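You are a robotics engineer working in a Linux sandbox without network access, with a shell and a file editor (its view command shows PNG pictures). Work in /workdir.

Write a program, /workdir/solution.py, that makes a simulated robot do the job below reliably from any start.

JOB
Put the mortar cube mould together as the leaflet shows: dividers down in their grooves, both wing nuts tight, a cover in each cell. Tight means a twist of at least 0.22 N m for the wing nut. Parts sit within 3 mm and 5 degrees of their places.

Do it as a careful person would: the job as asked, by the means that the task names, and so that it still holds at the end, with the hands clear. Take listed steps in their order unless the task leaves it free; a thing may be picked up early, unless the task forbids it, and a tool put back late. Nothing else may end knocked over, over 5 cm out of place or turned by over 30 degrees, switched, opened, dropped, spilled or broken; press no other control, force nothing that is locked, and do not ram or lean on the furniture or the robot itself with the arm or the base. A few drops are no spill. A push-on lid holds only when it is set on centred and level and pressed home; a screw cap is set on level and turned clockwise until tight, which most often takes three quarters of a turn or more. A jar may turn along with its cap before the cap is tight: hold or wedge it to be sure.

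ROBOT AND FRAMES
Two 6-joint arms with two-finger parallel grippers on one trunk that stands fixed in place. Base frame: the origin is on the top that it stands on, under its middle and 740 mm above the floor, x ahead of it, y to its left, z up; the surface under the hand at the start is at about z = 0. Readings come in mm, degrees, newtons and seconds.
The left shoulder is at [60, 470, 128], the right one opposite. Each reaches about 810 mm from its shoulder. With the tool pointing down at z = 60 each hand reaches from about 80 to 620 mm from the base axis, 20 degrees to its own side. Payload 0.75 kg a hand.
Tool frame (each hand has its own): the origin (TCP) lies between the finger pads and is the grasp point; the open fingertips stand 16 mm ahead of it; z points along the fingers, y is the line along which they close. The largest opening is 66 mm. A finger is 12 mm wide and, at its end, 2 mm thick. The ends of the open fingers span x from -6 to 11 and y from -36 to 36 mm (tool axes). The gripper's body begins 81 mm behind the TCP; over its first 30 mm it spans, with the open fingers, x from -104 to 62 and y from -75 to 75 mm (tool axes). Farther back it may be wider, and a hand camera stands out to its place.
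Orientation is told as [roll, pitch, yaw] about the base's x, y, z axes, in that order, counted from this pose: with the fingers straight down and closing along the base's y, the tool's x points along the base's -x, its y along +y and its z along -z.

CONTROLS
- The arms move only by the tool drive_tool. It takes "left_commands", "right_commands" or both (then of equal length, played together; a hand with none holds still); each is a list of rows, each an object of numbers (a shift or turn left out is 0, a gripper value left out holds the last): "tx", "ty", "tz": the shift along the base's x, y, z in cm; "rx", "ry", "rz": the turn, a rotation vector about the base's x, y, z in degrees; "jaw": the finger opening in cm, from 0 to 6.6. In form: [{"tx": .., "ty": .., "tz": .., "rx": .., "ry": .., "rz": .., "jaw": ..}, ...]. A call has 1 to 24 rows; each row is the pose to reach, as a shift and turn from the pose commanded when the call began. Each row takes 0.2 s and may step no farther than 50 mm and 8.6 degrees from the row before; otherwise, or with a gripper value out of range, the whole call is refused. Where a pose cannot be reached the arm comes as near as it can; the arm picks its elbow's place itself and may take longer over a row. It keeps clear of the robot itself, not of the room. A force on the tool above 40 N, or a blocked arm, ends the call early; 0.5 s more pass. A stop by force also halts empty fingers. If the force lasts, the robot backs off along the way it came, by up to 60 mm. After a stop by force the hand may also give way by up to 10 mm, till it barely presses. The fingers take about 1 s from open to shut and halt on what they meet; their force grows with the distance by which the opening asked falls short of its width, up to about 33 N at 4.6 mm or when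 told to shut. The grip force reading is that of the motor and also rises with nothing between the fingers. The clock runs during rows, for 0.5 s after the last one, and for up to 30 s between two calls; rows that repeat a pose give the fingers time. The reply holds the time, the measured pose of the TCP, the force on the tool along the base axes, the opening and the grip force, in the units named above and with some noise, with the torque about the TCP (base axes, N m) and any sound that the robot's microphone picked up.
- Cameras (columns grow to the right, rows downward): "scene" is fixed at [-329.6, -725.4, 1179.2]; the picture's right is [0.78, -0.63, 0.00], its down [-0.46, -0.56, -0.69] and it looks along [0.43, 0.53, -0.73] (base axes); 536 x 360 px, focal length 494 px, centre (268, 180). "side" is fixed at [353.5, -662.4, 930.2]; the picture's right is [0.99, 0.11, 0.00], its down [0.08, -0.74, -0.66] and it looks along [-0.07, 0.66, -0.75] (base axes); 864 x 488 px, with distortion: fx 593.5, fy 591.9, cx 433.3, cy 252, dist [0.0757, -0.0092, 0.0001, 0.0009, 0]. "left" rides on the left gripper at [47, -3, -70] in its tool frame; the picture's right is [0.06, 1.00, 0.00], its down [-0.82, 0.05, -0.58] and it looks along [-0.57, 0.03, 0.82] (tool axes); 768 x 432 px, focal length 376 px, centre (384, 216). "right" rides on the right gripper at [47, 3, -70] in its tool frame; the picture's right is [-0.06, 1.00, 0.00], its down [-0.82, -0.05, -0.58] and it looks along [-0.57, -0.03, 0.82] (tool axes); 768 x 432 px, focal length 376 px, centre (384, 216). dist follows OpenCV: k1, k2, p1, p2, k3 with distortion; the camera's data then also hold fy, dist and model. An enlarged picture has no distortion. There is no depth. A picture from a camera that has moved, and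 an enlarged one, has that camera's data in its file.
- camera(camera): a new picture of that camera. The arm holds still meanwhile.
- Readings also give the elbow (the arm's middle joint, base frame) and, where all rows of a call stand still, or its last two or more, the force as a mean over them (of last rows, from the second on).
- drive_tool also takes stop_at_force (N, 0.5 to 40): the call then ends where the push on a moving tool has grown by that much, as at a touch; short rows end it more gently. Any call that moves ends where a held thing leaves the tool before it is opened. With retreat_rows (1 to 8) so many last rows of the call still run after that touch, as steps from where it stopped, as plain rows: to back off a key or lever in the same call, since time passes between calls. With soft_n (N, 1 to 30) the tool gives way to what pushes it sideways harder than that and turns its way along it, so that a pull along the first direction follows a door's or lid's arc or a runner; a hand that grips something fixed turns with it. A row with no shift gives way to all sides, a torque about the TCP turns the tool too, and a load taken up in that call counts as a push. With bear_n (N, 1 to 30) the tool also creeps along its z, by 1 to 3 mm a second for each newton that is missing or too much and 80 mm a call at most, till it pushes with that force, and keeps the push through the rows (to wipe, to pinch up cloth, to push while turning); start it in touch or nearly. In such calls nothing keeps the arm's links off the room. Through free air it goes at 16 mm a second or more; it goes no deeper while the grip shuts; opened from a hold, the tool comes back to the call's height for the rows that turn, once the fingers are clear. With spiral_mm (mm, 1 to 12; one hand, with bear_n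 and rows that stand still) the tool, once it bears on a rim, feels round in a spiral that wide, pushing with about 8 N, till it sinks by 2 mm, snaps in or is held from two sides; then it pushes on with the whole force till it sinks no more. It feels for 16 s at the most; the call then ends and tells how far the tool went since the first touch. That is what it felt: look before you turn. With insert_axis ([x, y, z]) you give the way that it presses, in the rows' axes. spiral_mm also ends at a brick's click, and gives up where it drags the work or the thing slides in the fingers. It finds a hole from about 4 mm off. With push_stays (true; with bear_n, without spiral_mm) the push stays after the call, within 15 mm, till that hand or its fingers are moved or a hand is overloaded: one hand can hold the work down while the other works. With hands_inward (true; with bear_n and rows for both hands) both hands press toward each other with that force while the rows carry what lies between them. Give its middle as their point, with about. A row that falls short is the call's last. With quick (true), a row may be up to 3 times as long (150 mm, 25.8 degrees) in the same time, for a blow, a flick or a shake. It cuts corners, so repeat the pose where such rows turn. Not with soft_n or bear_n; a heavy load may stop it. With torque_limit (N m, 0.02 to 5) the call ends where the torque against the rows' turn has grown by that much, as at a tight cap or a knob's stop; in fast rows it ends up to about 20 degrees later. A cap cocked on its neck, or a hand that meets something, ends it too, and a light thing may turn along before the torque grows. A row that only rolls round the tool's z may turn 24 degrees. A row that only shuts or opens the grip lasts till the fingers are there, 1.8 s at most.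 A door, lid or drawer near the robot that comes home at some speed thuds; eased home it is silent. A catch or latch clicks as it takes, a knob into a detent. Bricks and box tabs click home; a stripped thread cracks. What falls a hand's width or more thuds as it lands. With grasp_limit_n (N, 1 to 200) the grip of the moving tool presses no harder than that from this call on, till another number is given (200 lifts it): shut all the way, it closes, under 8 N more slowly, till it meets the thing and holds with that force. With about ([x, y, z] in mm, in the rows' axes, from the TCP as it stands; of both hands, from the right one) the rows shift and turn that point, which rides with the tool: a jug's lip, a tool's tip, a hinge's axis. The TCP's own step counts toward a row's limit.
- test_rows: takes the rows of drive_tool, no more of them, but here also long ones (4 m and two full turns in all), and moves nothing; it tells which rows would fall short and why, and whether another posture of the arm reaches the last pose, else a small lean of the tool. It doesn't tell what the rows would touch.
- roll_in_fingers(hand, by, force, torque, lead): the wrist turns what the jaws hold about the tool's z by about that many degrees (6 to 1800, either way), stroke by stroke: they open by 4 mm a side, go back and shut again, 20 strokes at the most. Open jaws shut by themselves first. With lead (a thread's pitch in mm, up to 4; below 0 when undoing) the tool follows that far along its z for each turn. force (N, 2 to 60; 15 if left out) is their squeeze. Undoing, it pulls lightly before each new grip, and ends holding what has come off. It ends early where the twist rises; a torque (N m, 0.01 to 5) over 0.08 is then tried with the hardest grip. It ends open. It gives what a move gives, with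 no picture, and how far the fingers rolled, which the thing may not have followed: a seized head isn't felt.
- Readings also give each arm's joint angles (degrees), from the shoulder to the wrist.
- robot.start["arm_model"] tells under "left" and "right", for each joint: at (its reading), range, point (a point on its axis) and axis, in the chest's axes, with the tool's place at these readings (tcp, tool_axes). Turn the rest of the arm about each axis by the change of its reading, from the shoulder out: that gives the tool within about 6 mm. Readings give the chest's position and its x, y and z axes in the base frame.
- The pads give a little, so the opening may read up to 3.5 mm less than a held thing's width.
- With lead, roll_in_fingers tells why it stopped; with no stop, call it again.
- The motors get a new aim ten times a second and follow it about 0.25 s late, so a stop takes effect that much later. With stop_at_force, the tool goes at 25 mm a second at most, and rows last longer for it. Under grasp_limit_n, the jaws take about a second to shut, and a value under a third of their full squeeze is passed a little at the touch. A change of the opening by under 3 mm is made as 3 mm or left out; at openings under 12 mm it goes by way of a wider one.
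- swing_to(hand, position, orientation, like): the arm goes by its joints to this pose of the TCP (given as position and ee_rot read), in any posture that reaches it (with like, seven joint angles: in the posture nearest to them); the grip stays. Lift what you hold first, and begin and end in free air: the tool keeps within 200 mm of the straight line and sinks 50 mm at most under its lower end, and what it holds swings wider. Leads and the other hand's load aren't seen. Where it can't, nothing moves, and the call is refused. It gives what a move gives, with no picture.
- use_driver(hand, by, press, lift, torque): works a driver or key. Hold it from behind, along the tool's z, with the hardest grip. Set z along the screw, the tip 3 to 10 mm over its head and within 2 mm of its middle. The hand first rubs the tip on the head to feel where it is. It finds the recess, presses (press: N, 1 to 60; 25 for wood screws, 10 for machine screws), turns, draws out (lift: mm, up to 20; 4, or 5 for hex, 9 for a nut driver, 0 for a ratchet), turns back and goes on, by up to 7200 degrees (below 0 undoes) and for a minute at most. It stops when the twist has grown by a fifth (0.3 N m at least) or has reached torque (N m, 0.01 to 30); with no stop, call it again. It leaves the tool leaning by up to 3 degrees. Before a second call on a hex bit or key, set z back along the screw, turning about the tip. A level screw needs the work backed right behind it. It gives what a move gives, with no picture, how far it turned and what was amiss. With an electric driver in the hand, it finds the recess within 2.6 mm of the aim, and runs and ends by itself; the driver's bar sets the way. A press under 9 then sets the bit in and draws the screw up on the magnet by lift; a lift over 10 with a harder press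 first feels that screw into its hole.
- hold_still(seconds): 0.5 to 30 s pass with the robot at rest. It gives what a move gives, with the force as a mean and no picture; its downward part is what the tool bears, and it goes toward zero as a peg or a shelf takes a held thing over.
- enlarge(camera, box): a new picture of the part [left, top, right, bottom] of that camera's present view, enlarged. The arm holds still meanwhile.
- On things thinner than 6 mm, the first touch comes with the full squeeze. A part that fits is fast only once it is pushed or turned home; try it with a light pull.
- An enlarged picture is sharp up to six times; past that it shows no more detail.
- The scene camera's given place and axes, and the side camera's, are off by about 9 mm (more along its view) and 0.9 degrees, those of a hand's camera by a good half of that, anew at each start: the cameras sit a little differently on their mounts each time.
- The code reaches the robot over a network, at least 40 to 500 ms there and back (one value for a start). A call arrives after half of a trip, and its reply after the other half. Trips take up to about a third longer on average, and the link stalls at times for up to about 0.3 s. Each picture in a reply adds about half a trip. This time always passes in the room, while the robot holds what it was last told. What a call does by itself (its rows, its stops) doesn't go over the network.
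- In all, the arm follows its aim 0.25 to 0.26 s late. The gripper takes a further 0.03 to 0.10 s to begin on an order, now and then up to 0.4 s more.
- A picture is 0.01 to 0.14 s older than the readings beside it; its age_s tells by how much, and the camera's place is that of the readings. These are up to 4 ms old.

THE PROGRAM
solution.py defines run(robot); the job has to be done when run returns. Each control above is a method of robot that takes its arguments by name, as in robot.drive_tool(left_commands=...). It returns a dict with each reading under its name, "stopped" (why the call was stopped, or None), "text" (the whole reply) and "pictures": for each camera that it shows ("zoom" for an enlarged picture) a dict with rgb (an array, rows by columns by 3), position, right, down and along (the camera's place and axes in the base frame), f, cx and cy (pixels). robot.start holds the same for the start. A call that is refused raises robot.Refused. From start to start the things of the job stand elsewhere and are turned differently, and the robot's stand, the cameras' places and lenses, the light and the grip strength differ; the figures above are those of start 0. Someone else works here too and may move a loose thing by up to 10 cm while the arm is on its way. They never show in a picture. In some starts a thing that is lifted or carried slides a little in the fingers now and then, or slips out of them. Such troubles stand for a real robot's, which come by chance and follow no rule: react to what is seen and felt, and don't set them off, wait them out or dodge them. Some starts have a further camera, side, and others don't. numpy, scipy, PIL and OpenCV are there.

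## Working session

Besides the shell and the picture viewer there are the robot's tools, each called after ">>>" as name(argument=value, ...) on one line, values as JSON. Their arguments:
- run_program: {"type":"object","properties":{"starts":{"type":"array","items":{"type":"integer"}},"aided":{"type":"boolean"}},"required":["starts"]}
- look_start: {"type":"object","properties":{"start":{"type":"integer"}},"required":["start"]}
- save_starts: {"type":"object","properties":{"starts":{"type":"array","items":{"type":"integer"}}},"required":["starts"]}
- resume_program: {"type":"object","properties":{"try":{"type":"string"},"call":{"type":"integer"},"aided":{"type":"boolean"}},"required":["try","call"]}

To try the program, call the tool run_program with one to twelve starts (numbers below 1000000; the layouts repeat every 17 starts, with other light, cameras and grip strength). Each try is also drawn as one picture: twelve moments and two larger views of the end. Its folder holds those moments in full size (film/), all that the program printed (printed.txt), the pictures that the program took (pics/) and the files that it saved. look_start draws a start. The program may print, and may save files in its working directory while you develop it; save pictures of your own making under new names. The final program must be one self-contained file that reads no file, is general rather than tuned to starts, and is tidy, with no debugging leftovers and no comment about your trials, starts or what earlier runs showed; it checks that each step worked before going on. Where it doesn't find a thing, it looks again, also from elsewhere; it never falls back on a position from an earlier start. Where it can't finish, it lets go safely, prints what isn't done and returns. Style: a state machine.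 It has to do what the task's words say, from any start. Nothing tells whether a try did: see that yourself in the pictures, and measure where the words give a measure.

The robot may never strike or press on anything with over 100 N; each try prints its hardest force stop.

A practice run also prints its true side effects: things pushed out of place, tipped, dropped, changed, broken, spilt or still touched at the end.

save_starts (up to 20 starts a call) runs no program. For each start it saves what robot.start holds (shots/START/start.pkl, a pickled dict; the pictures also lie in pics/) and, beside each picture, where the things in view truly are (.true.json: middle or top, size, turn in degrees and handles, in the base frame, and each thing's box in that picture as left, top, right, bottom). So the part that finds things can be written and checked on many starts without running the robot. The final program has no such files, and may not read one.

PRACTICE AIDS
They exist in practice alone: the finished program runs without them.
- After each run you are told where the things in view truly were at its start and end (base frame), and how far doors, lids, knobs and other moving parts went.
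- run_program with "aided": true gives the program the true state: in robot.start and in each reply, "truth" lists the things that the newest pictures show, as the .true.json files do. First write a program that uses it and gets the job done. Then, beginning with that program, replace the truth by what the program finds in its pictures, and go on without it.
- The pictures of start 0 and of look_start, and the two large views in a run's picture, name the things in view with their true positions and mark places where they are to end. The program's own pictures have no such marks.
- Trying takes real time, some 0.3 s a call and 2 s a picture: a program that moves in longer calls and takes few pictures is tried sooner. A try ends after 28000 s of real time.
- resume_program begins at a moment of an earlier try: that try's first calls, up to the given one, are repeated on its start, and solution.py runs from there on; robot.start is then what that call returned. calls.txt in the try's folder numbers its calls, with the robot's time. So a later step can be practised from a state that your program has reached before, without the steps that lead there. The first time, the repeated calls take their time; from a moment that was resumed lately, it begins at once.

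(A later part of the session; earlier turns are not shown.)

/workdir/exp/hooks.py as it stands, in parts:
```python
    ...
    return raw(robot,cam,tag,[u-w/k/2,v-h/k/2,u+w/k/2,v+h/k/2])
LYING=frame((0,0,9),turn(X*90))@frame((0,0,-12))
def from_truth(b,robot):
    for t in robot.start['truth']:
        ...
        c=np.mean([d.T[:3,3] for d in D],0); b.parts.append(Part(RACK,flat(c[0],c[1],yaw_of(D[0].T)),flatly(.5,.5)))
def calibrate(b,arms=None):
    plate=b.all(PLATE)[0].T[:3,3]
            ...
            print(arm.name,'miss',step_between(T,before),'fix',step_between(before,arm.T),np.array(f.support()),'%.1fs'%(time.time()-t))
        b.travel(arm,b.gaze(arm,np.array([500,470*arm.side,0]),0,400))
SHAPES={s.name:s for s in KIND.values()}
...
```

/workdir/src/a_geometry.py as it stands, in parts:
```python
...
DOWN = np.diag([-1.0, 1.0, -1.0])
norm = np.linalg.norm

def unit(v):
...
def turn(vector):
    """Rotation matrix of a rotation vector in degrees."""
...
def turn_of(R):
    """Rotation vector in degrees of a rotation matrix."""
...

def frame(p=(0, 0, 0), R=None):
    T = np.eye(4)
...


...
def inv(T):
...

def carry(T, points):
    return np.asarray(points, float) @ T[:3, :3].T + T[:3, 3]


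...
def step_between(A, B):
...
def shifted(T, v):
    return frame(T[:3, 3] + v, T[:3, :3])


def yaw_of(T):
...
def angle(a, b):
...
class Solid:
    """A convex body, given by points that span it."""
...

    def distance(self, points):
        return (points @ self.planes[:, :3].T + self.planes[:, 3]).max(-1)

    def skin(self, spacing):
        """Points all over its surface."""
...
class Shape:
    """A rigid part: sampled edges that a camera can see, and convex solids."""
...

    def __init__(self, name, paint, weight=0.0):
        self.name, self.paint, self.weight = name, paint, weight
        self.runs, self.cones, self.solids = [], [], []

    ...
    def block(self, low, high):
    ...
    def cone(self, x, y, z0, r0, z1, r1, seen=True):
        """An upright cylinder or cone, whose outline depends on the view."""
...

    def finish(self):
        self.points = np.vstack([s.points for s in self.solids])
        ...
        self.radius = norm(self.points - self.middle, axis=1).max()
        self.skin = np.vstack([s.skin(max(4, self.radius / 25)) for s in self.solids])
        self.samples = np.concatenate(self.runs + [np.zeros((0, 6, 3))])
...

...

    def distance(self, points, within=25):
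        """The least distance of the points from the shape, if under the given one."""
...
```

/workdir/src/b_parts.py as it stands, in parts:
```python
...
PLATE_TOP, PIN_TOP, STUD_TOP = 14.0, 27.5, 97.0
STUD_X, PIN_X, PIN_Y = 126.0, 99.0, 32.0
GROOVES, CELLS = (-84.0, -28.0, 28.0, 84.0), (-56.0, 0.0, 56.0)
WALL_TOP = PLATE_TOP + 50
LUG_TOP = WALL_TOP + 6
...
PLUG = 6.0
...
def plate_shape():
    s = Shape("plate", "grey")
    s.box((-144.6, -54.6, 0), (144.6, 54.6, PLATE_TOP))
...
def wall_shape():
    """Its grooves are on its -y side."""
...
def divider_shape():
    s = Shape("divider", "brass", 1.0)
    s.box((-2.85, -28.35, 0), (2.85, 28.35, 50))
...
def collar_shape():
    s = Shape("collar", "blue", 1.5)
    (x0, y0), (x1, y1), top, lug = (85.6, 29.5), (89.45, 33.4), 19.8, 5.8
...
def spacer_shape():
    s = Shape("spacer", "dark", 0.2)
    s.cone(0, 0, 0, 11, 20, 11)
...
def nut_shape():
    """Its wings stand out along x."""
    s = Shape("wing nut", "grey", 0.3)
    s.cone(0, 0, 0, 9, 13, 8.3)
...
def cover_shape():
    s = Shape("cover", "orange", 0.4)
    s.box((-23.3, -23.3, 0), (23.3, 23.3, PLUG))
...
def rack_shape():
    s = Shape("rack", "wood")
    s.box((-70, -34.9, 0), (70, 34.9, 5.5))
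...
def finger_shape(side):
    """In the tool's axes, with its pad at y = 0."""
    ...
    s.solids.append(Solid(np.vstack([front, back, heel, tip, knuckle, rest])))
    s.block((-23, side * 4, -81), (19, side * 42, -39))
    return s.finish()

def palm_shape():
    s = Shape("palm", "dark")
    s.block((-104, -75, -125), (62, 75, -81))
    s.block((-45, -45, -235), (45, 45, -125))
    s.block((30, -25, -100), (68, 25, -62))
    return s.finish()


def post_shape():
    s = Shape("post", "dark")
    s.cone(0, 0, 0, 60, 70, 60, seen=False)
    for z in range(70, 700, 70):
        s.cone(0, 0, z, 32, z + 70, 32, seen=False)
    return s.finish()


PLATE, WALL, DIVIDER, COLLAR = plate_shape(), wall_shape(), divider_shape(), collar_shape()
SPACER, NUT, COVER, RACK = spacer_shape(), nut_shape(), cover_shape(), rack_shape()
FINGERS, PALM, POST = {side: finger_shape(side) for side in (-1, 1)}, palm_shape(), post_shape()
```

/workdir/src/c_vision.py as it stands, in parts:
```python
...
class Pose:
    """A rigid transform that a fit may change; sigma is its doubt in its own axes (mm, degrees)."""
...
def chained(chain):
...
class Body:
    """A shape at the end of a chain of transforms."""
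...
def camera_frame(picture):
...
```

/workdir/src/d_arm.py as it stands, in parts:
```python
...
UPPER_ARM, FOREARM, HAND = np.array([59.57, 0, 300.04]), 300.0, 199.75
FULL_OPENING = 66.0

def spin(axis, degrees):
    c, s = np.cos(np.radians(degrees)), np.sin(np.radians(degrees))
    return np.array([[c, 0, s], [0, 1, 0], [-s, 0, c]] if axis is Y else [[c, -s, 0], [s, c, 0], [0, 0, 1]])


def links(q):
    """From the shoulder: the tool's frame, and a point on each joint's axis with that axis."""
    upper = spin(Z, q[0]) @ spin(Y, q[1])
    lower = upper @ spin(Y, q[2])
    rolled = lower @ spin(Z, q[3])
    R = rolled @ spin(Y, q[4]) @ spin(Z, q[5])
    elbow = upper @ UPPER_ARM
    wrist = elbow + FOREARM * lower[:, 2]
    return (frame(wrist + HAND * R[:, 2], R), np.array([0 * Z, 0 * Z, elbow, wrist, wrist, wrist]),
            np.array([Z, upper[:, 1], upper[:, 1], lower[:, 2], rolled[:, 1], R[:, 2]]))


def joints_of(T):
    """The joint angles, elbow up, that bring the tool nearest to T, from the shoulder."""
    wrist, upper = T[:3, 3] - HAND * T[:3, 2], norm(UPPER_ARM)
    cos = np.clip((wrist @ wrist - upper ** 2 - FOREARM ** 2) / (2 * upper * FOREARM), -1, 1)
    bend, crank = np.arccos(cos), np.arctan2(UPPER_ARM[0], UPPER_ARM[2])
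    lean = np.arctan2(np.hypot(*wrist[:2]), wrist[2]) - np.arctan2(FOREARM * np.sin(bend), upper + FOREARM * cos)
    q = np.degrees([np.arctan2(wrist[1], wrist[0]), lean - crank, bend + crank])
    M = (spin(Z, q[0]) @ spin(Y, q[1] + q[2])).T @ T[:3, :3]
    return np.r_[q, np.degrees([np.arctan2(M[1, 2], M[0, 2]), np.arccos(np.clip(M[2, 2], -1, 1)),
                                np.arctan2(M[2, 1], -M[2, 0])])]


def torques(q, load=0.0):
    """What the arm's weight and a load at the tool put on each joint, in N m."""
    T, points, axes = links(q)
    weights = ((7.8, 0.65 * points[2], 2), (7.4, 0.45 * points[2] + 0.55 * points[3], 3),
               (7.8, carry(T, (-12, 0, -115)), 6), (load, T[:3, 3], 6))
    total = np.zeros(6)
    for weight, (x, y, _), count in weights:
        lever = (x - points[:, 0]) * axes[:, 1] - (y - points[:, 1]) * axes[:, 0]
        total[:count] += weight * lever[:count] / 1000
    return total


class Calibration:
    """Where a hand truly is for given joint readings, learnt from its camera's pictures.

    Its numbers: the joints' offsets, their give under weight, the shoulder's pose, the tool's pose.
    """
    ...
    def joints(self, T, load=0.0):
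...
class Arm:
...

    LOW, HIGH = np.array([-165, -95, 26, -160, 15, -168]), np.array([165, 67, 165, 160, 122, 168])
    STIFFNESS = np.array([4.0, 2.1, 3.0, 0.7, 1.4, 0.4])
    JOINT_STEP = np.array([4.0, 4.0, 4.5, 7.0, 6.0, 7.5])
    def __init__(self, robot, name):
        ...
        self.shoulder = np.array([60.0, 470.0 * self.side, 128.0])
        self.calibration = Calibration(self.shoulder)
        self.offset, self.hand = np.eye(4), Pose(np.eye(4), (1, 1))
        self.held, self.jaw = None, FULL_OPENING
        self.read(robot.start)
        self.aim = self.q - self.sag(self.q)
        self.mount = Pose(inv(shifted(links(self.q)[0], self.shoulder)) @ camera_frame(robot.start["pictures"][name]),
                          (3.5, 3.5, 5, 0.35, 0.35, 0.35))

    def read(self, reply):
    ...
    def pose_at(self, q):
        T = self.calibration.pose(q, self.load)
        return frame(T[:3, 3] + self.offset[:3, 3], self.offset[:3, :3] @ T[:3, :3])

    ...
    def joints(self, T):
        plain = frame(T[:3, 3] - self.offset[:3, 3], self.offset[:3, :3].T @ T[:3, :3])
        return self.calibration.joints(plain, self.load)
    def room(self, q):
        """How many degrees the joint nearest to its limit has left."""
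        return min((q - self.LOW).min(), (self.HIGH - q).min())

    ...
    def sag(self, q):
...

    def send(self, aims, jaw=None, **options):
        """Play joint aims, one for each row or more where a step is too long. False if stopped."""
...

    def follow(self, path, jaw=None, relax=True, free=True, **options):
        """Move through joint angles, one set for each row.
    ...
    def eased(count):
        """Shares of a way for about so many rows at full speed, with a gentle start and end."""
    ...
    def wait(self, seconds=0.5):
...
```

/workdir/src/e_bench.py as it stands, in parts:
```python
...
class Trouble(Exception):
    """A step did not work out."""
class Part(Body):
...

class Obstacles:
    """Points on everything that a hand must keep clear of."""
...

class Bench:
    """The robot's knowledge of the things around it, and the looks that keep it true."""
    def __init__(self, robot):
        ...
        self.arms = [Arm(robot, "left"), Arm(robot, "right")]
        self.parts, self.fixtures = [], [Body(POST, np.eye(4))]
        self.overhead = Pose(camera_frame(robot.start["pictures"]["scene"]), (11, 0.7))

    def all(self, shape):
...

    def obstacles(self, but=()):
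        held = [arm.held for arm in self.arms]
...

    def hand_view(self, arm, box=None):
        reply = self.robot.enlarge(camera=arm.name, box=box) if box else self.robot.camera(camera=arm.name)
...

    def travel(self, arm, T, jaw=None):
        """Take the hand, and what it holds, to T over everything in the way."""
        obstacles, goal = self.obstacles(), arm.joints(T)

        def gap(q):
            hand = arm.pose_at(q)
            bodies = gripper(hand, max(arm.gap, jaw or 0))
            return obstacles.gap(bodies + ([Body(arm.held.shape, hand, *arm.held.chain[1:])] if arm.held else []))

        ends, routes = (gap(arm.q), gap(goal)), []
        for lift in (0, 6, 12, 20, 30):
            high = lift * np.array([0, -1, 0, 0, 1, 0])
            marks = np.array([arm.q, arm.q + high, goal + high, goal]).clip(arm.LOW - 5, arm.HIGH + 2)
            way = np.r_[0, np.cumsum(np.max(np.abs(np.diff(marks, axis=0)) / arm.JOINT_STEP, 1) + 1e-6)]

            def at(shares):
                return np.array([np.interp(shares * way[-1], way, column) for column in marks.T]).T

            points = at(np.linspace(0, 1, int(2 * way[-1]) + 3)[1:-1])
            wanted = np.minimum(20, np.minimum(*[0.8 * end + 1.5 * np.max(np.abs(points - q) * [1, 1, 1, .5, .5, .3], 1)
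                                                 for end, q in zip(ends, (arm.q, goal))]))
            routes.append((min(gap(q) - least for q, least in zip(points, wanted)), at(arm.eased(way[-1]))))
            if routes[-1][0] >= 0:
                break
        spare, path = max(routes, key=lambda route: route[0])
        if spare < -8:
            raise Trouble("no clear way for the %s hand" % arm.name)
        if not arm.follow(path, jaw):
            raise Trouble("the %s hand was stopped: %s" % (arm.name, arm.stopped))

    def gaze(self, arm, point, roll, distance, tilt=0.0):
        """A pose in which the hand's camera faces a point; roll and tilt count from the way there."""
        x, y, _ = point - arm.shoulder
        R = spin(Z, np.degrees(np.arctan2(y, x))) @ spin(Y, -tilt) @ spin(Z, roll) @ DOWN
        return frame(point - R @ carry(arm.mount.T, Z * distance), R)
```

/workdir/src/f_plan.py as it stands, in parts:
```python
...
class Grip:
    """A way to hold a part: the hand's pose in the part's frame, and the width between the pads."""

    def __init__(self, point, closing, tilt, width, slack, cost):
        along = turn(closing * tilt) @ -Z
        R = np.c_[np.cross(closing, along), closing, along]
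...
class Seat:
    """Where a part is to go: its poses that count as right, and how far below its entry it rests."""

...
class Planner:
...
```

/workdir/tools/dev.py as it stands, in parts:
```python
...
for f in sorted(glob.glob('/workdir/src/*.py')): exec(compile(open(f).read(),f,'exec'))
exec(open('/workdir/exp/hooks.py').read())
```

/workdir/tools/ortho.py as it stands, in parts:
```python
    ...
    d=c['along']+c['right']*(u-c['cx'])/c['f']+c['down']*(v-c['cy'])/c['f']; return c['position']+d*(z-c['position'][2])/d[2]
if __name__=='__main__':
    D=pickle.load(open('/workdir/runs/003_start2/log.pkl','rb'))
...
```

View /workdir/view/a.png

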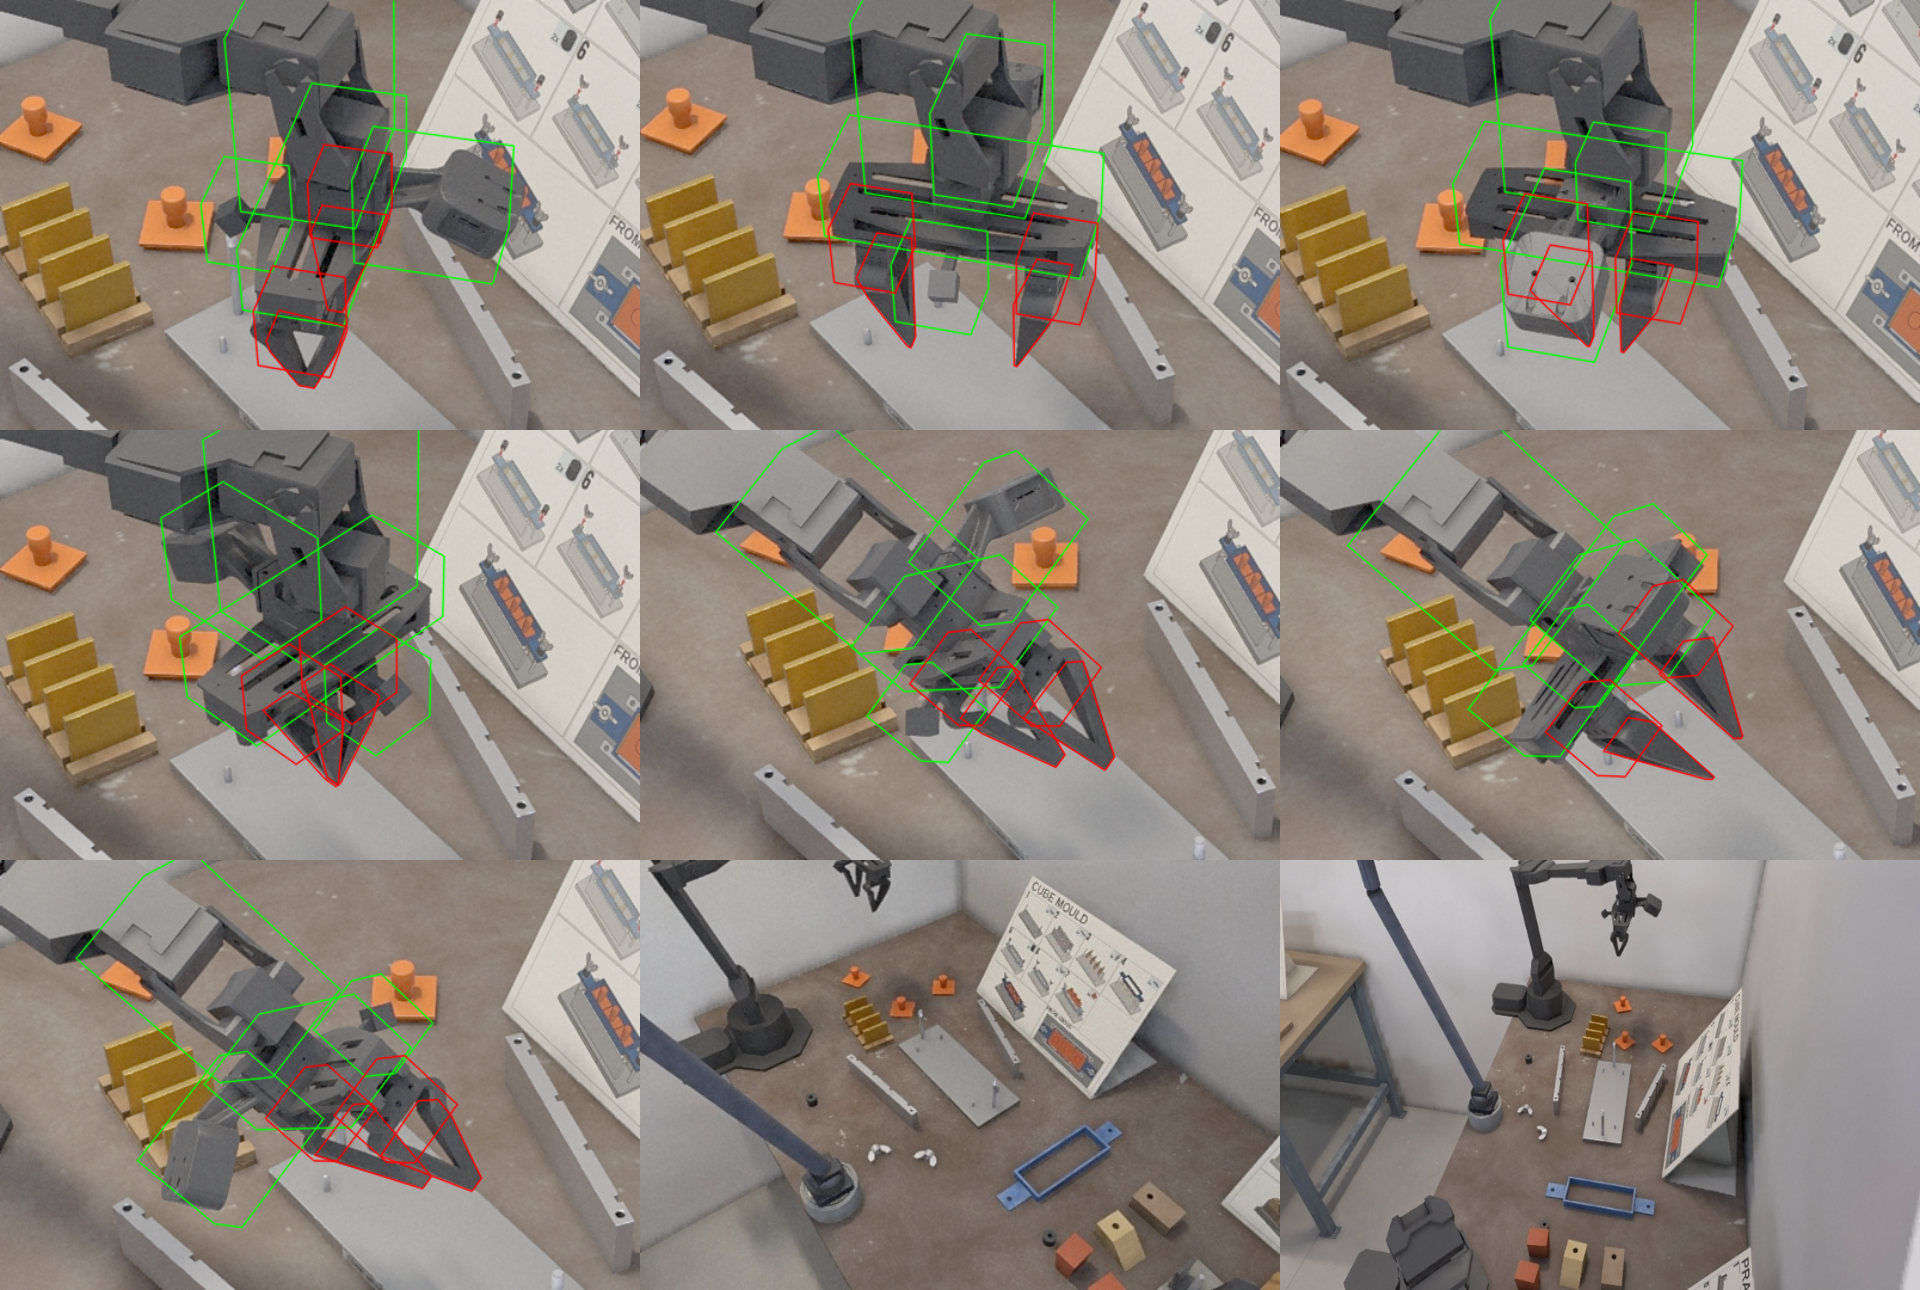

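```bash
cd /workdir; cp -r src /tmp/src_old; python - <<'E'
import re
def sub(f,a,b,n=1):
    s=open(f).read(); assert s.count(a)>=1,(f,a); open(f,'w').write(s.replace(a,b) if n==0 else s.replace(a,b,n))
def between(f,a,b,new):
    s=open(f).read(); i=s.index(a); j=s.index(b,i) if b else len(s); open(f,'w').write(s[:i]+new+s[j:])
A='src/a_geometry.py'
sub(A,"norm = np.linalg.norm","norm, inv = np.linalg.norm, np.linalg.inv")
between(A,"def frame(","def carry(",'''def spin(axis, degrees):
    """Rotation matrices about a unit axis, for one angle or an array of them."""
    x, y, z = axis
    a, K = np.radians(np.asarray(degrees, float))[..., None, None], np.array([[0, -z, y], [z, 0, -x], [-y, x, 0]])
    return np.eye(3) + np.sin(a) * K + (1 - np.cos(a)) * (K @ K)


def frame(p=(0, 0, 0), R=np.eye(3)):
    T = np.zeros(np.broadcast_shapes(np.shape(p)[:-1], R.shape[:-2]) + (4, 4))
    T[..., :3, :3], T[..., :3, 3], T[..., 3, 3] = R, p, 1
    return T


def flat(x, y, yaw, z=0.0):
    return frame((x, y, z), spin(Z, yaw))


''')
sub(A,"return frame(T[:3, 3] + v, T[:3, :3])","return frame(T[..., :3, 3] + v, T[..., :3, :3])")
sub(A,"def __init__(self, name, paint, weight=0.0):\n        self.name, self.paint, self.weight = name, paint, weight",
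      "def __init__(self, name, paint, weight=0.0, period=360):\n        self.name, self.paint, self.weight, self.period = name, paint, weight, period")
sub(A,"    def finish(self):","    def finish(self, spacing=6.0):")
sub(A,"s.skin(max(4, self.radius / 25))","s.skin(spacing)")
between(A,"    def distance(self, points, within=25):",None,'''    def distance(self, points):
        return min(s.distance(points).min() for s in self.solids)

''')
B='src/b_parts.py'
sub(B,'Shape("plate", "grey")','Shape("plate", "grey", period=180)')
sub(B,'"brass", 1.0)','"brass", 1.0, 180)'); sub(B,'"blue", 1.5)','"blue", 1.5, 180)'); sub(B,'"dark", 0.2)','"dark", 0.2, 0)')
sub(B,'"grey", 0.3)','"grey", 0.3, 180)'); sub(B,'"orange", 0.4)','"orange", 0.4, 90)'); sub(B,'"rack", "wood")','"rack", "wood", period=180)')
sub(B,"s.block((-23, side * 4, -81), (19, side * 42, -39))","s.block((-23, side * 2, -78), (21, side * 30, -42))")
between(B,"def palm_shape():",None,'''def palm_shape():
    s = Shape("palm", "dark")
    s.block((-26, -76, -115), (31, 76, -74))
    s.block((-106, -24, -150), (-26, 24, -82))
    s.block((31, -16, -92), (63, 16, -58))
    s.block((-36, -40, -235), (36, 40, -115))
    return s.finish(13)


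def leaflet_shape():
    """Its foot runs along y, and it leans back along x."""
    s = Shape("leaflet", "white")
    up, half = np.array([135.0, 0, 265]), 210 * Y
    s.outline([half, -half, up - half, up + half], unit(np.cross(up, Y)), 2, back=False)
    for share in np.arange(0, 1, 0.05):
        low, high = share * up, (share + 0.05) * up
        s.solids.append(Solid([p + side * half for p in (low, high, low + 4 * X, high + 4 * X) for side in (-1, 1)]))
    s.solids.append(Solid([p + side * half for p in (4 * X, 190 * X, 40 * Z + 190 * X, 40 * Z + 25 * X) for side in (-1, 1)]))
    return s.finish(40)


def stand_shape():
    """The robot's post and the feet of its arms, with the room that the arms keep from them."""
    s = Shape("stand", "dark")
    s.cone(0, 0, 0, 60, 90, 60, seen=False)
    s.cone(0, 0, 90, 40, 800, 40, seen=False)
    for y in (-470, 470):
        s.cone(60, y, 0, 115, 150, 115, seen=False)
    return s.finish(200)


def limb_shape(length):
    s = Shape("limb", "dark")
    s.block((-45, -45, -40), (45, 45, length + 45))
    return s.finish(200)


def block_shape(low, high):
    s = Shape("block", "dark")
    s.block(low, high)
    return s.finish(500)


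PLATE, WALL, DIVIDER, COLLAR = plate_shape(), wall_shape(), divider_shape(), collar_shape()
SPACER, NUT, COVER, RACK = spacer_shape(), nut_shape(), cover_shape(), rack_shape()
FINGERS, PALM, LIMB = {side: finger_shape(side) for side in (-1, 1)}, palm_shape(), limb_shape(303)
LEAFLET, STAND = leaflet_shape(), stand_shape()
UPRIGHT, LYING = np.eye(4), frame((0, 12, 9), spin(X, 90))
''')
D='src/d_arm.py'
between(D,"def spin(","class Calibration:",'''def links(q):
    """From the shoulder: the tool's frame, and a point on each joint's axis with that axis."""
    q = np.moveaxis(q, -1, 0)
    upper = spin(Z, q[0]) @ spin(Y, q[1])
    lower = upper @ spin(Y, q[2])
    rolled = lower @ spin(Z, q[3])
    R = rolled @ spin(Y, q[4]) @ spin(Z, q[5])
    elbow = upper @ UPPER_ARM
    wrist = elbow + FOREARM * lower[..., 2]
    axes = [Z + 0 * elbow, upper[..., 1], upper[..., 1], lower[..., 2], rolled[..., 1], R[..., 2]]
    return (frame(wrist + HAND * R[..., 2], R),
            np.stack([0 * elbow, 0 * elbow, elbow, wrist, wrist, wrist], -2), np.stack(axes, -2))


def joints_of(T):
    """The joint angles, elbow up, that bring the tool nearest to T, from the shoulder."""
    x, y, z = np.moveaxis(T[..., :3, 3] - HAND * T[..., :3, 2], -1, 0)
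    upper = norm(UPPER_ARM)
    cos = np.clip((x * x + y * y + z * z - upper ** 2 - FOREARM ** 2) / (2 * upper * FOREARM), -1, 1)
    bend, crank = np.arccos(cos), np.arctan2(UPPER_ARM[0], UPPER_ARM[2])
    lean = np.arctan2(np.hypot(x, y), z) - np.arctan2(FOREARM * np.sin(bend), upper + FOREARM * cos)
    waist, shoulder, elbow = np.degrees([np.arctan2(y, x), lean - crank, bend + crank])
    M = spin(Y, -shoulder - elbow) @ spin(Z, -waist) @ T[..., :3, :3]
    wrist = np.degrees([np.arctan2(M[..., 1, 2], M[..., 0, 2]), np.arccos(np.clip(M[..., 2, 2], -1, 1)),
                        np.arctan2(M[..., 2, 1], -M[..., 2, 0])])
    return np.stack([waist, shoulder, elbow, *wrist], -1)


def torques(q, load=0.0):
    """What the arm's weight and a load at the tool put on each joint, in N m."""
    T, points, axes = links(q)
    elbow, wrist = points[..., 2, :], points[..., 3, :]
    total = np.zeros(np.shape(q))
    for weight, middle, count in ((7.8, 0.65 * elbow, 2), (7.4, 0.45 * elbow + 0.55 * wrist, 3),
                                  (7.8, T[..., :3, :] @ [-12, 0, -115, 1], 6), (load, T[..., :3, 3], 6)):
        lever = middle[..., None, :] - points
        total[..., :count] += weight * (lever[..., 0] * axes[..., 1] - lever[..., 1] * axes[..., 0])[..., :count] / 1000
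    return total


''')
sub(D,'''    LOW, HIGH = np.array([-165, -95, 26, -160, 15, -168]), np.array([165, 67, 165, 160, 122, 168])
''','''    LOW, HIGH = np.array([-75, -30, 26, -160, 15, -168]), np.array([63, 67, 160, 160, 122, 168])
''')
sub(D,'''        self.calibration = Calibration(self.shoulder)
''','''        self.calibration = Calibration(self.shoulder)
        self.low, self.high = self.LOW.copy(), self.HIGH.copy()
        self.low[0], self.high[0] = sorted([self.side * self.LOW[0], self.side * self.HIGH[0]])
''')
sub(D,'''        self.read(robot.start)
        self.aim = self.q - self.sag(self.q)
        self.mount = Pose(inv(shifted(links(self.q)[0], self.shoulder)) @ camera_frame(robot.start["pictures"][name]),
                          (3.5, 3.5, 5, 0.35, 0.35, 0.35))''','''        self.wait()
        self.aim = self.q - self.sag(self.q)
        camera = camera_frame(robot.camera(camera=name)["pictures"][name])
        self.mount = Pose(inv(shifted(links(self.q)[0], self.shoulder)) @ camera, (3.5, 3.5, 5, 0.35, 0.35, 0.35))''')
sub(D,"return frame(T[:3, 3] + self.offset[:3, 3], self.offset[:3, :3] @ T[:3, :3])","return frame(T[..., :3, 3] + self.offset[:3, 3], self.offset[:3, :3] @ T[..., :3, :3])")
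sub(D,"plain = frame(T[:3, 3] - self.offset[:3, 3], self.offset[:3, :3].T @ T[:3, :3])","plain = frame(T[..., :3, 3] - self.offset[:3, 3], self.offset[:3, :3].T @ T[..., :3, :3])")
sub(D,"return min((q - self.LOW).min(), (self.HIGH - q).min())","return np.minimum(q - self.low, self.high - q).min(-1)")
between(D,"    def send(self","    def follow(",'''    def rows(self, aims, **more):
        """The rows of one call that lead through these joint aims."""
        start, rows = links(self.aim)[0], []
        for T in links(np.array(aims))[0]:
            values = np.r_[(T[:3, 3] - start[:3, 3]) / 10, turn_of(T[:3, :3] @ start[:3, :3].T)]
            rows.append(dict(zip(("tx", "ty", "tz", "rx", "ry", "rz"), map(float, values)), **more))
        return {self.name + "_commands": rows}

    def send(self, aims, jaw=None, **options):
        """Play joint aims, one for each row or more where a step is too long. False if stopped."""
        steps, last = [], self.aim
        for aim in aims:
            step = step_between(links(last)[0], links(aim)[0])
            rolls = norm(step[:5]) < 1e-3
            count = int(abs(step[5]) / 23 if rolls else max(norm(step[:3]) / 47, norm(step[3:]) / 8.2)) + 1
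            steps += list(np.linspace(last, aim, count + 1)[1:])
            last = aim
        self.jaw = self.jaw if jaw is None else jaw
        for first in range(0, len(steps), 24):
            call = steps[first:first + 24]
            self.read(self.robot.drive_tool(**self.rows(call, jaw=self.jaw / 10), **options))
            self.aim = self.q - self.sag(self.q) if self.stopped else call[-1]
            if self.stopped:
                return False
        return True

    def reaches(self, hands):
        """Whether the robot itself finds these poses, in turn, in reach and clear of its body."""
        goals = self.joints(np.array(hands))
        above = goals[0] + [0, -15, 0, 0, 15, 0]
        lead = np.linspace(self.aim, above.clip(self.low, self.high), 9)[1:]
        return "fall short" not in self.robot.test_rows(**self.rows([*lead, *goals]))["text"]

''')
E='src/e_bench.py'
between(E,"class Obstacles:","class Bench:",'''class Terrain:
    """The height of everything on the bench, as maps that are grown by some margins."""

    CELL, CORNER, SIZE = 1.5, np.array([-120.0, -640.0]), (640, 950)
    MARGINS = np.array([1.5, 4.5, 12.0, 24.0])

    def __init__(self, bodies):
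        height, maps, grown = np.full(self.SIZE[::-1], -99, np.float32), [], 0
        for points in sorted((carry(b.T, s.points) for b in bodies for s in b.shape.solids), key=lambda p: p[:, 2].max()):
            outline = cv2.convexHull(((points[:, :2] - self.CORNER) / self.CELL * 16).astype(np.int32))
            cv2.fillConvexPoly(height, outline, float(points[:, 2].max()), shift=4)
        for margin in self.MARGINS:
            across = 2 * round((margin - grown) / self.CELL) + 1
            height, grown = cv2.dilate(height, cv2.getStructuringElement(cv2.MORPH_ELLIPSE, (across, across))), margin
            maps.append(height + 0.8 * margin)
        self.maps = np.stack(maps, -1).reshape(-1, len(maps))

    def room(self, poses, points):
        """For each pose: the widest margin that the points keep from everything, and their least height."""
        shape, margins, lowest = poses.shape[:-2], [], []
        points = np.c_[points, np.ones(len(points))].T.astype(np.float32)
        for some in np.array_split(poses.reshape(-1, 4, 4).astype(np.float32), poses.size // 8000 + 1):
            x, y, z = np.moveaxis(some[:, :3] @ points, 1, 0)
            column, row = ((((v - corner) / self.CELL + 0.5).astype(np.int32)).clip(0, size - 1)
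                           for v, corner, size in zip((x, y), self.CORNER, self.SIZE))
            clear = (z[..., None] > self.maps[row * self.SIZE[0] + column]).all(1)
            margins.append(np.r_[0, self.MARGINS][clear.sum(1)])
            lowest.append(z.min(1))
        return np.concatenate(margins).reshape(shape), np.concatenate(lowest).reshape(shape)

    def hand_room(self, hands, opening):
        """The margins of the fingers and of the palm, with the table counted in."""
        fingers = np.vstack([shape.skin + Y * side * opening / 2 for side, shape in FINGERS.items()])
        (margin, lowest), palm = self.room(hands, fingers), np.minimum(*self.room(hands, PALM.skin))
        return margin * (lowest > 0.5), palm


''')
sub(E,"[Body(POST, np.eye(4))]","[Body(STAND, np.eye(4))]")
sub(E,'camera_frame(robot.start["pictures"]["scene"])','camera_frame(self.scene)')
sub(E,"        self.overhead =","        self.scene = robot.camera(camera=\"scene\")[\"pictures\"][\"scene\"]\n        self.overhead =")
between(E,"    def obstacles(self","    def hand_view",'''    def terrain(self, but=()):
        held = [arm.held for arm in self.arms]
        return Terrain([b for b in self.parts + self.fixtures if b not in but and b not in held])

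''')
between(E,"    def travel(self","    def gaze(",'''    def travel(self, arm, T, jaw=None):
        """Take the hand, and what it holds, to T over everything in the way."""
        terrain, goal, routes = self.terrain(), arm.joints(T), []

        def room(q):
            hands = arm.pose_at(q)
            rooms = list(terrain.hand_room(hands, max(arm.gap, jaw or 0)))
            if arm.held:
                rooms.append(np.minimum(*terrain.room(hands @ chained(arm.held.chain[1:]), arm.held.shape.skin)))
            return np.min(rooms, 0)

        ends = room(np.array([arm.q, goal]))
        for lift, fold in ((0, 0), (6, 0), (12, 0), (20, 0), (20, 12), (30, 0), (35, 20)):
            high = np.array([0, -lift, fold, 0, lift - fold, 0])
            marks = np.array([arm.q, *np.clip([arm.q + high, goal + high], arm.low, arm.high), goal])
            way = np.r_[0, np.cumsum(np.max(np.abs(np.diff(marks, axis=0)) / arm.JOINT_STEP, 1) + 1e-6)]

            def at(shares):
                return np.array([np.interp(shares * way[-1], way, column) for column in marks.T]).T

            points = at(np.linspace(0, 1, int(3 * way[-1]) + 3)[1:-1])
            gone = [np.max(np.abs(points - q) * [1, 1, 1, 0.5, 0.5, 0.3], 1) for q in (arm.q, goal)]
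            wanted = np.minimum(24, np.minimum(*[0.4 * end + degrees - 1 for end, degrees in zip(ends, gone)]))
            routes.append((np.min(room(points) - wanted), at(arm.eased(way[-1]))))
            if routes[-1][0] >= 0:
                break
        spare, path = max(routes, key=lambda route: route[0])
        if spare < -13:
            raise Trouble("no clear way for the %s hand" % arm.name)
        if not arm.follow(path, jaw):
            raise Trouble("the %s hand was stopped: %s" % (arm.name, arm.stopped))
        if np.abs(arm.q - goal).max() > 4:
            raise Trouble("the %s hand fell short" % arm.name)

    def park(self, arm):
        """Take an arm out of the other's way and out of the scene camera's view."""
        q = np.array([-45.0, 20, 75, 0, 85, 0] if arm.side < 0 else [-5.0, -10, 90, 0, 100, 0])
        if np.abs(arm.q - q).max() > 4:
            self.travel(arm, arm.pose_at(q))

''')
E
cat > src/g_plan.py <<'E'

# ---------------------------------------------------------------- how to take a part and where to put it

PAD = np.array([4.0, 0, 8])
APPROACH = 45.0


class Grip:
    """A way to hold a part: the hand's pose in the part's frame, and the width between the pads.

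    A grip that is in the way at the seat lets the part go so many mm early.
    """

    def __init__(self, point, closing, along, width, slack, back=0.0, cost=0.0, early=0.0):
        R = np.c_[np.cross(closing, along), closing, along]
        self.T, self.width, self.opening = frame(point - R @ (PAD + back * Z), R), width, min(width + slack, FULL_OPENING)
        self.cost, self.early = cost, early


def grips_of(shape):
    def family(point, closings, width, slack, tilts=range(-50, 51, 10), along=-Z, **more):
        return [Grip(np.array(point, float), closing, spin(closing, tilt) @ along, width, slack, **more)
                for closing in closings for tilt in tilts]

    def around(step):
        return spin(Z, np.arange(0, 360, step)) @ X

    if shape is WALL:
        return family((0, 0, 34), (Y, -Y), 14, 16)
    if shape is DIVIDER:
        return family((0, 0, 39), (X, -X), 6, 13) + family((0, 0, 43), (Y, -Y), 57, 9, cost=2.5, early=18)
    if shape is COLLAR:
        return [g for side in (-1, 1) for g in family((0, side * 31.45, 12), (Y, -Y), 4, 16)]
    if shape is SPACER:
        return family((0, 0, 12), around(30), 22, 16)
    if shape is COVER:
        return family((0, 0, 31), around(30), 20, 18)
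    return family((0, 0, 19), (X, -X), 44, 14, range(-120, 121, 10), back=2.5) + [
        g for along in (Y, -Y) for g in family((0, 0, 6.5), (Z, -Z), 13, 14, range(-30, 31, 10), along, back=4, cost=2)]


GRIPS = {shape: grips_of(shape) for shape in (WALL, DIVIDER, COLLAR, SPACER, COVER, NUT)}


class Seat:
    """Where a part is to go: its poses that count as right, and how far below its entry it rests."""

    def __init__(self, shape, poses, depth, on=None):
        self.shape, self.poses, self.depth, self.on, self.part = shape, np.array(poses), depth, on, None

    def places(self):
        return self.on.T @ self.poses if self.on else self.poses


class Move:
    """One carry: the arm and the grip that take a part to one of a seat's poses."""

    def __init__(self, cost, part, arm, grip, seat, number):
        self.cost, self.part, self.arm, self.grip, self.seat, self.number = cost, part, arm, grip, seat, number

    @property
    def place(self):
        return self.seat.places()[self.number]

    def hands(self):
        taking, setting = self.part.T @ self.grip.T, self.place @ self.grip.T
        return [taking @ frame(-Z * APPROACH), taking], [shifted(setting, Z * (self.seat.depth + 8)), setting]


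class Planner:
    """Chooses how a part gets to a seat with the most room, if need be by way of free spots on the table."""

    RELAY = 4.0

    def __init__(self, bench, part):
        self.bench, self.part, self.terrain = bench, part, bench.terrain(but=[part])
        self.grips = GRIPS[part.shape]
        self.in_part = np.array([g.T for g in self.grips])
        self.openings, self.costs, self.early = np.array([(g.opening, g.cost, g.early) for g in self.grips]).T

    def strain(self, hands, wanted=True):
        """The cost, by arm, pose and grip, of the open hand being at all these poses; infinite where it cannot."""
        hands, costs = np.array(hands), []
        for arm in self.bench.arms:
            q = arm.joints(hands)
            room = arm.room(q)
            cost = (8 / (q[..., 2] - 20).clip(1)) ** 2 + 3 / (room.clip(0) + 3) + (8 / q[..., 4].clip(1)) ** 2
            costs.append(np.where(room < 0, np.inf, cost).max(0))
        costs = np.where(wanted, costs, np.inf) + (np.degrees(np.arccos(-hands[0, ..., 2, 2].clip(-1, 1))) / 35) ** 2
        for hand in hands:
            for opening in set(self.openings):
                chosen = np.isfinite(costs).any(0) & (self.openings == opening)
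                if chosen.any():
                    fingers, palm = self.terrain.hand_room(hand[chosen], opening)
                    cramped = ((3 / fingers.clip(1)) ** 2 + (12 / palm.clip(1)) ** 2) / len(hands)
                    costs[:, chosen] += np.where((fingers < 1) | (palm < 4), np.inf, cramped)
        return costs

    def taking(self, poses, wanted=True):
        hands = poses[:, None] @ self.in_part
        return self.costs + self.strain([hands @ frame(-Z * back) for back in (0, 20, APPROACH)], wanted)

    def setting(self, seat, wanted=True):
        hands = seat.places()[:, None] @ self.in_part
        low = shifted(hands, np.outer(self.early, Z))
        return self.strain([low, shifted(hands, Z * (seat.depth + 8)), low @ frame(-Z * 30)], wanted)

    def spots(self):
        """A seat made of poses on the table that are well clear of everything."""
        shape = self.part.shape
        x, y = np.mgrid[190:470:20, -230:340:20].reshape(2, -1)
        points = np.c_[x, y, 0 * x]
        if shape is NUT:
            rests = [LYING] + [frame(Z * 3, spin(X, lean)) for lean in (-20, 20)]
        else:
            rests = [UPRIGHT]
        turns = frame(R=spin(Z, np.arange(0, 360, 30)))
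        poses = frame(points)[:, None] @ turns
        free = self.terrain.room(poses, shape.points * [1, 1, 0])[0] >= 12
        free &= self.terrain.room(poses, shape.skin[::3] * [1, 1, 0])[0] >= 12
        ring = np.vstack([r * spin(Z, np.arange(0, 360, 15)) @ X + Z * r / 2 for r in (25, 50, 80, 110)])
        openness = sum(self.terrain.room(frame(points), part)[0] for part in np.split(ring, 16))
        worth, chosen = np.where(free.any(1), openness - norm(points - [280, 0, 0], axis=1) / 5, -np.inf), []
        for _ in range(4):
            best = np.argmax(worth)
            if np.isfinite(worth[best]):
                chosen += [T @ rest for T in poses[best][free[best]] for rest in rests]
            worth[norm(points - points[best], axis=1) < 90] = -np.inf
        return Seat(shape, chosen, 6)

    def best(self, seat, relay, barred=()):
        """The first Move of the cheapest way to the seat, or None."""
        taking = self.taking(self.part.T[None])
        for arm, grip in barred:
            if grip in self.grips:
                taking[self.bench.arms.index(arm), :, self.grips.index(grip)] = np.inf
        options = [(seat, self.setting(seat, relay or np.isfinite(taking)))]
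        if relay and len((spots := self.spots()).poses):
            rested = np.array([settled(T) for T in spots.poses])
            setting, retaking, onward = self.setting(spots), self.taking(rested), options[0][1].min(1, keepdims=True)
            for _ in range(2):
                by_spot = setting + self.RELAY + (retaking + onward).min((0, 2))[:, None]
                onward = np.minimum(onward, by_spot.min(1, keepdims=True))
            options.append((spots, by_spot))
        seat, costs = min(((s, c + taking) for s, c in options), key=lambda option: option[1].min())
        arm, number, grip = np.unravel_index(np.argmin(costs), costs.shape)
        if np.isfinite(costs.min()):
            return Move(costs.min(), self.part, self.bench.arms[arm], self.grips[grip], seat, number)


def settled(T):
    """The pose that a part takes when it is let go at T on the table."""
    return flat(T[0, 3], T[1, 3], yaw_of(T)) if T[2, 2] > 0.7 else T
E
rm src/f_plan.py
python - <<'E'
s=open('/workdir/exp/hooks.py').read()
s=s.replace("LYING=frame((0,0,9),turn(X*90))@frame((0,0,-12))\n","")
s=s.replace("def calibrate(b,arms=None):","""    b.fixtures+=[Body(LEAFLET,flat(540,100,0)),Body(block_shape((150,-1000,0),(560,-322,60)),np.eye(4)),Body(block_shape((-120,max(590,max(carry(p.T,p.shape.points)[:,1].max() for p in b.parts)+15),0),(900,900,900)),np.eye(4))]
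def calibrate(b,arms=None):""")
s=s.replace("b.travel(arm,b.gaze(arm,np.array([500,470*arm.side,0]),0,400))","b.park(arm)")
open('/workdir/exp/hooks.py','w').write(s)
E
cat >> tools/dev.py <<'E'
class Rb:
    def __init__(s,i): s.start=start(i); s.start['truth']=truth(i)
    def hold_still(s,**k): return s.start
    def camera(s,**k): return s.start
E
cat > tools/t8.py <<'E'
from dev import *
def half_turns(x,y,z,step): return [flat(x,y,a,z) for a in range(0,360,step)]
def seats(plate):
    on=plate.pose
    return [Seat(WALL,[flat(0,s*PIN_Y,90-90*s,PLATE_TOP)],PIN_TOP-PLATE_TOP,on) for s in (1,-1)]+[Seat(DIVIDER,half_turns(x,0,PLATE_TOP,180),50,on) for x in GROOVES]+[Seat(COLLAR,half_turns(0,0,WALL_TOP,180),STUD_TOP-WALL_TOP,on)]+[Seat(SPACER,half_turns(s*STUD_X,0,LUG_TOP,15),STUD_TOP-LUG_TOP,on) for s in (1,-1)]+[Seat(NUT,half_turns(s*STUD_X,0,STUD_TOP-1,15),2,on) for s in (1,-1)]+[Seat(COVER,half_turns(x,0,WALL_TOP-PLUG,90),20+PLUG,on) for x in CELLS]
if __name__=='__main__':
  for i in map(int,sys.argv[1:]) if sys.argv[1:] else range(17):
    r=Rb(i); b=Bench(r); from_truth(b,r); out=''; t=time.time(); last=None
    for seat in seats(b.all(PLATE)[0]):
        out+=' |'+seat.shape.name[:3] if seat.shape is not last else ','; last=seat.shape
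        for k in range(4):
            for relay in (False,True):
                ms=[m for p in b.all(seat.shape) if not p.fitted and (m:=Planner(b,p).best(seat,relay))]
                m=min(ms,key=lambda m:m.cost) if ms else None
                if m and m.cost<8: break
            if not m: out+=' --'; break
            h=m.hands(); out+=' %s%.0f/%.0f%s(%.1f)'%(m.arm.name[0],angle(h[0][1][:3,2],-Z),angle(h[1][1][:3,2],-Z),'e'*(m.grip.cost>0),m.cost)
            m.part.put(m.place if m.seat is seat else settled(m.place),(1,1),m.seat.on)
            if m.seat is seat: m.part.fitted=True; break
            out+='>'
    print(i,out,'%.0fs'%(time.time()-t),flush=True)
E
cd tools; export OMP_NUM_THREADS=1; (python t8.py 0 1 2 3 4 5 6 7 > /tmp/a.txt 2>&1 &) ; python t8.py 8 9 10 11 12 13 14 15 16; cat /tmp/a.txt
```

```text
8  |wal l0/0(0.9), l0/0(1.3) |div l20/20(3.0), l10/10(2.1), l20/20(3.4), l20/20(3.4) |col l20/20(3.4) |spa l0/0(1.9), l40/40(5.3) |win l40/50(4.4), l40/50(4.9) |cov l0/0(0.9), l10/10(1.1), l20/20(2.1) 1s
9  |wal l0/0(0.8), r10/10(1.2) |div l0/0(2.4), l0/0(1.2), l0/0(1.3), l20/20(3.0) |col r10/10(2.4) |spa r0/0(1.5), l30/30(4.1) |win r50/40(5.3), r20/20(10.6)> r30/60(4.8) |cov l0/0(0.9), l10/10(1.2), l20/20(2.7) 3s
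10  |wal l0/0(0.9), r10/10(6.9)> l20/20(1.6) |div l0/0(2.3), l0/0(1.2), l0/0(1.3), l10/10(2.9) |col l0/0(1.2) |spa l20/20(3.2), r30/30(4.7) |win r30/60(5.2), r40/50(4.2) |cov l0/0(0.9), l0/0(0.9), l10/10(1.2) 2s
11  |wal l0/0(1.4), r20/20(8.2)> l0/0(1.0) |div l0/0(2.4), l10/10(1.3), l10/10(1.3), l10/10(2.4) |col r30/30(3.9) |spa l0/0(1.3), l20/20(3.1) |win r10/80(6.8), l0/90(7.8) |cov l0/0(0.9), l0/0(0.9), l0/0(1.0) 2s
12  |wal l0/0(0.9), r10/10(1.2) |div l10/10(1.4), l10/10(1.4), l10/10(1.3), l10/10e(5.7) |col r10/10(2.8) |spa r0/0(1.3), l20/20(3.3) |win r10/80(6.3), l0/90(8.1) |cov l0/0(0.9), l0/0(0.9), l0/0(1.1) 4s
13  |wal l0/0(0.8), r10/10(1.5) |div l0/0(2.3), l0/0(1.1), l0/0(1.1), l10/10(2.4) |col r20/20(3.0) |spa r0/0(1.4), l10/10(2.8) |win r30/60(7.2), l10/80(6.6) |cov l0/0(1.0), l0/0(0.9), l10/10(1.3) 2s
14  |wal l0/0(1.0), l20/20(1.8) |div l20/20e(5.6), l0/0(1.7), l0/0(1.3), l0/0(2.2) |col r0/0(1.4) |spa l0/0(1.4), r30/30(4.5) |win l40/50(4.4), r30/60(5.0) |cov l10/10(1.5), l10/10(1.3), l20/20(1.9) 2s
15  |wal l10/10(0.9), r10/10(1.4) |div l0/0(2.3), l0/0(1.1), l0/0(1.2), l10/10(2.5) |col r10/10(2.9) |spa r0/0(1.2), r50/50(7.7) |win r10/80(7.1), r10/10(10.4)> r40/50(4.7) |cov l0/0(0.9), l0/0(1.0), l10/10(1.2) 4s
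16  |wal l10/10(1.1), l30/30(2.7) |div l10/10(1.3), l0/0(1.2), l0/0(1.2), l0/0(2.3) |col r20/20(3.3) |spa l0/0(1.7), l20/20(3.2) |win r10/80(6.7), l10/80(9.0) |cov l0/0(0.9), l0/0(0.8), l0/0(1.1) 3s
0  |wal l0/0(0.8), l10/10(1.0) |div l0/0(2.4), l10/10(1.3), l10/10(1.4), l20/20(3.0) |col r30/30(4.1) |spa r0/0(1.1), l0/0(1.5) |win r30/60(5.0), r20/20(11.6)> l30/60(4.9) |cov l0/0(0.9), l0/0(0.9), l0/0(1.0) 3s
1  |wal l10/10(0.9), -- |div l20/20(1.8), l0/0(1.0), l0/0(1.0), l0/0(1.0) |col r30/30(2.6) |spa r0/0(1.4), l40/40(6.2) |win r10/80(6.2), l0/90(7.7) |cov l0/0(1.0), l10/10(1.5), l20/20(1.8) 2s
2  |wal l10/10(1.3), r20/20(6.7)> r10/10(1.2) |div l10/10(3.0), l0/0(1.3), l0/0(1.3), l10/10(2.9) |col r10/10(2.4) |spa l0/0(1.0), r0/0(1.3) |win l40/50(4.4), l30/60(5.7) |cov l10/10(1.1), l10/10(1.1), l20/20(1.5) 2s
3  |wal l0/0(0.8), r10/10(1.1) |div l10/10(1.2), l0/0(1.1), l0/0(1.2), l10/10(1.3) |col r10/10(2.5) |spa r20/20(3.2), l30/30(4.0) |win r10/80(8.7), l10/100(9.3) |cov l0/0(0.9), l10/10(1.5), l20/20(1.6) 7s
4  |wal l10/10(0.9), r30/30(2.7) |div l0/0(1.2), l0/0(1.2), l0/0(1.2), l0/0(2.3) |col r30/30(3.9) |spa l0/0(1.2), l40/40(5.3) |win r20/70(6.0), r30/30(12.0)> l30/60(4.9) |cov l0/0(0.9), l0/0(0.8), l20/20(1.9) 4s
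```

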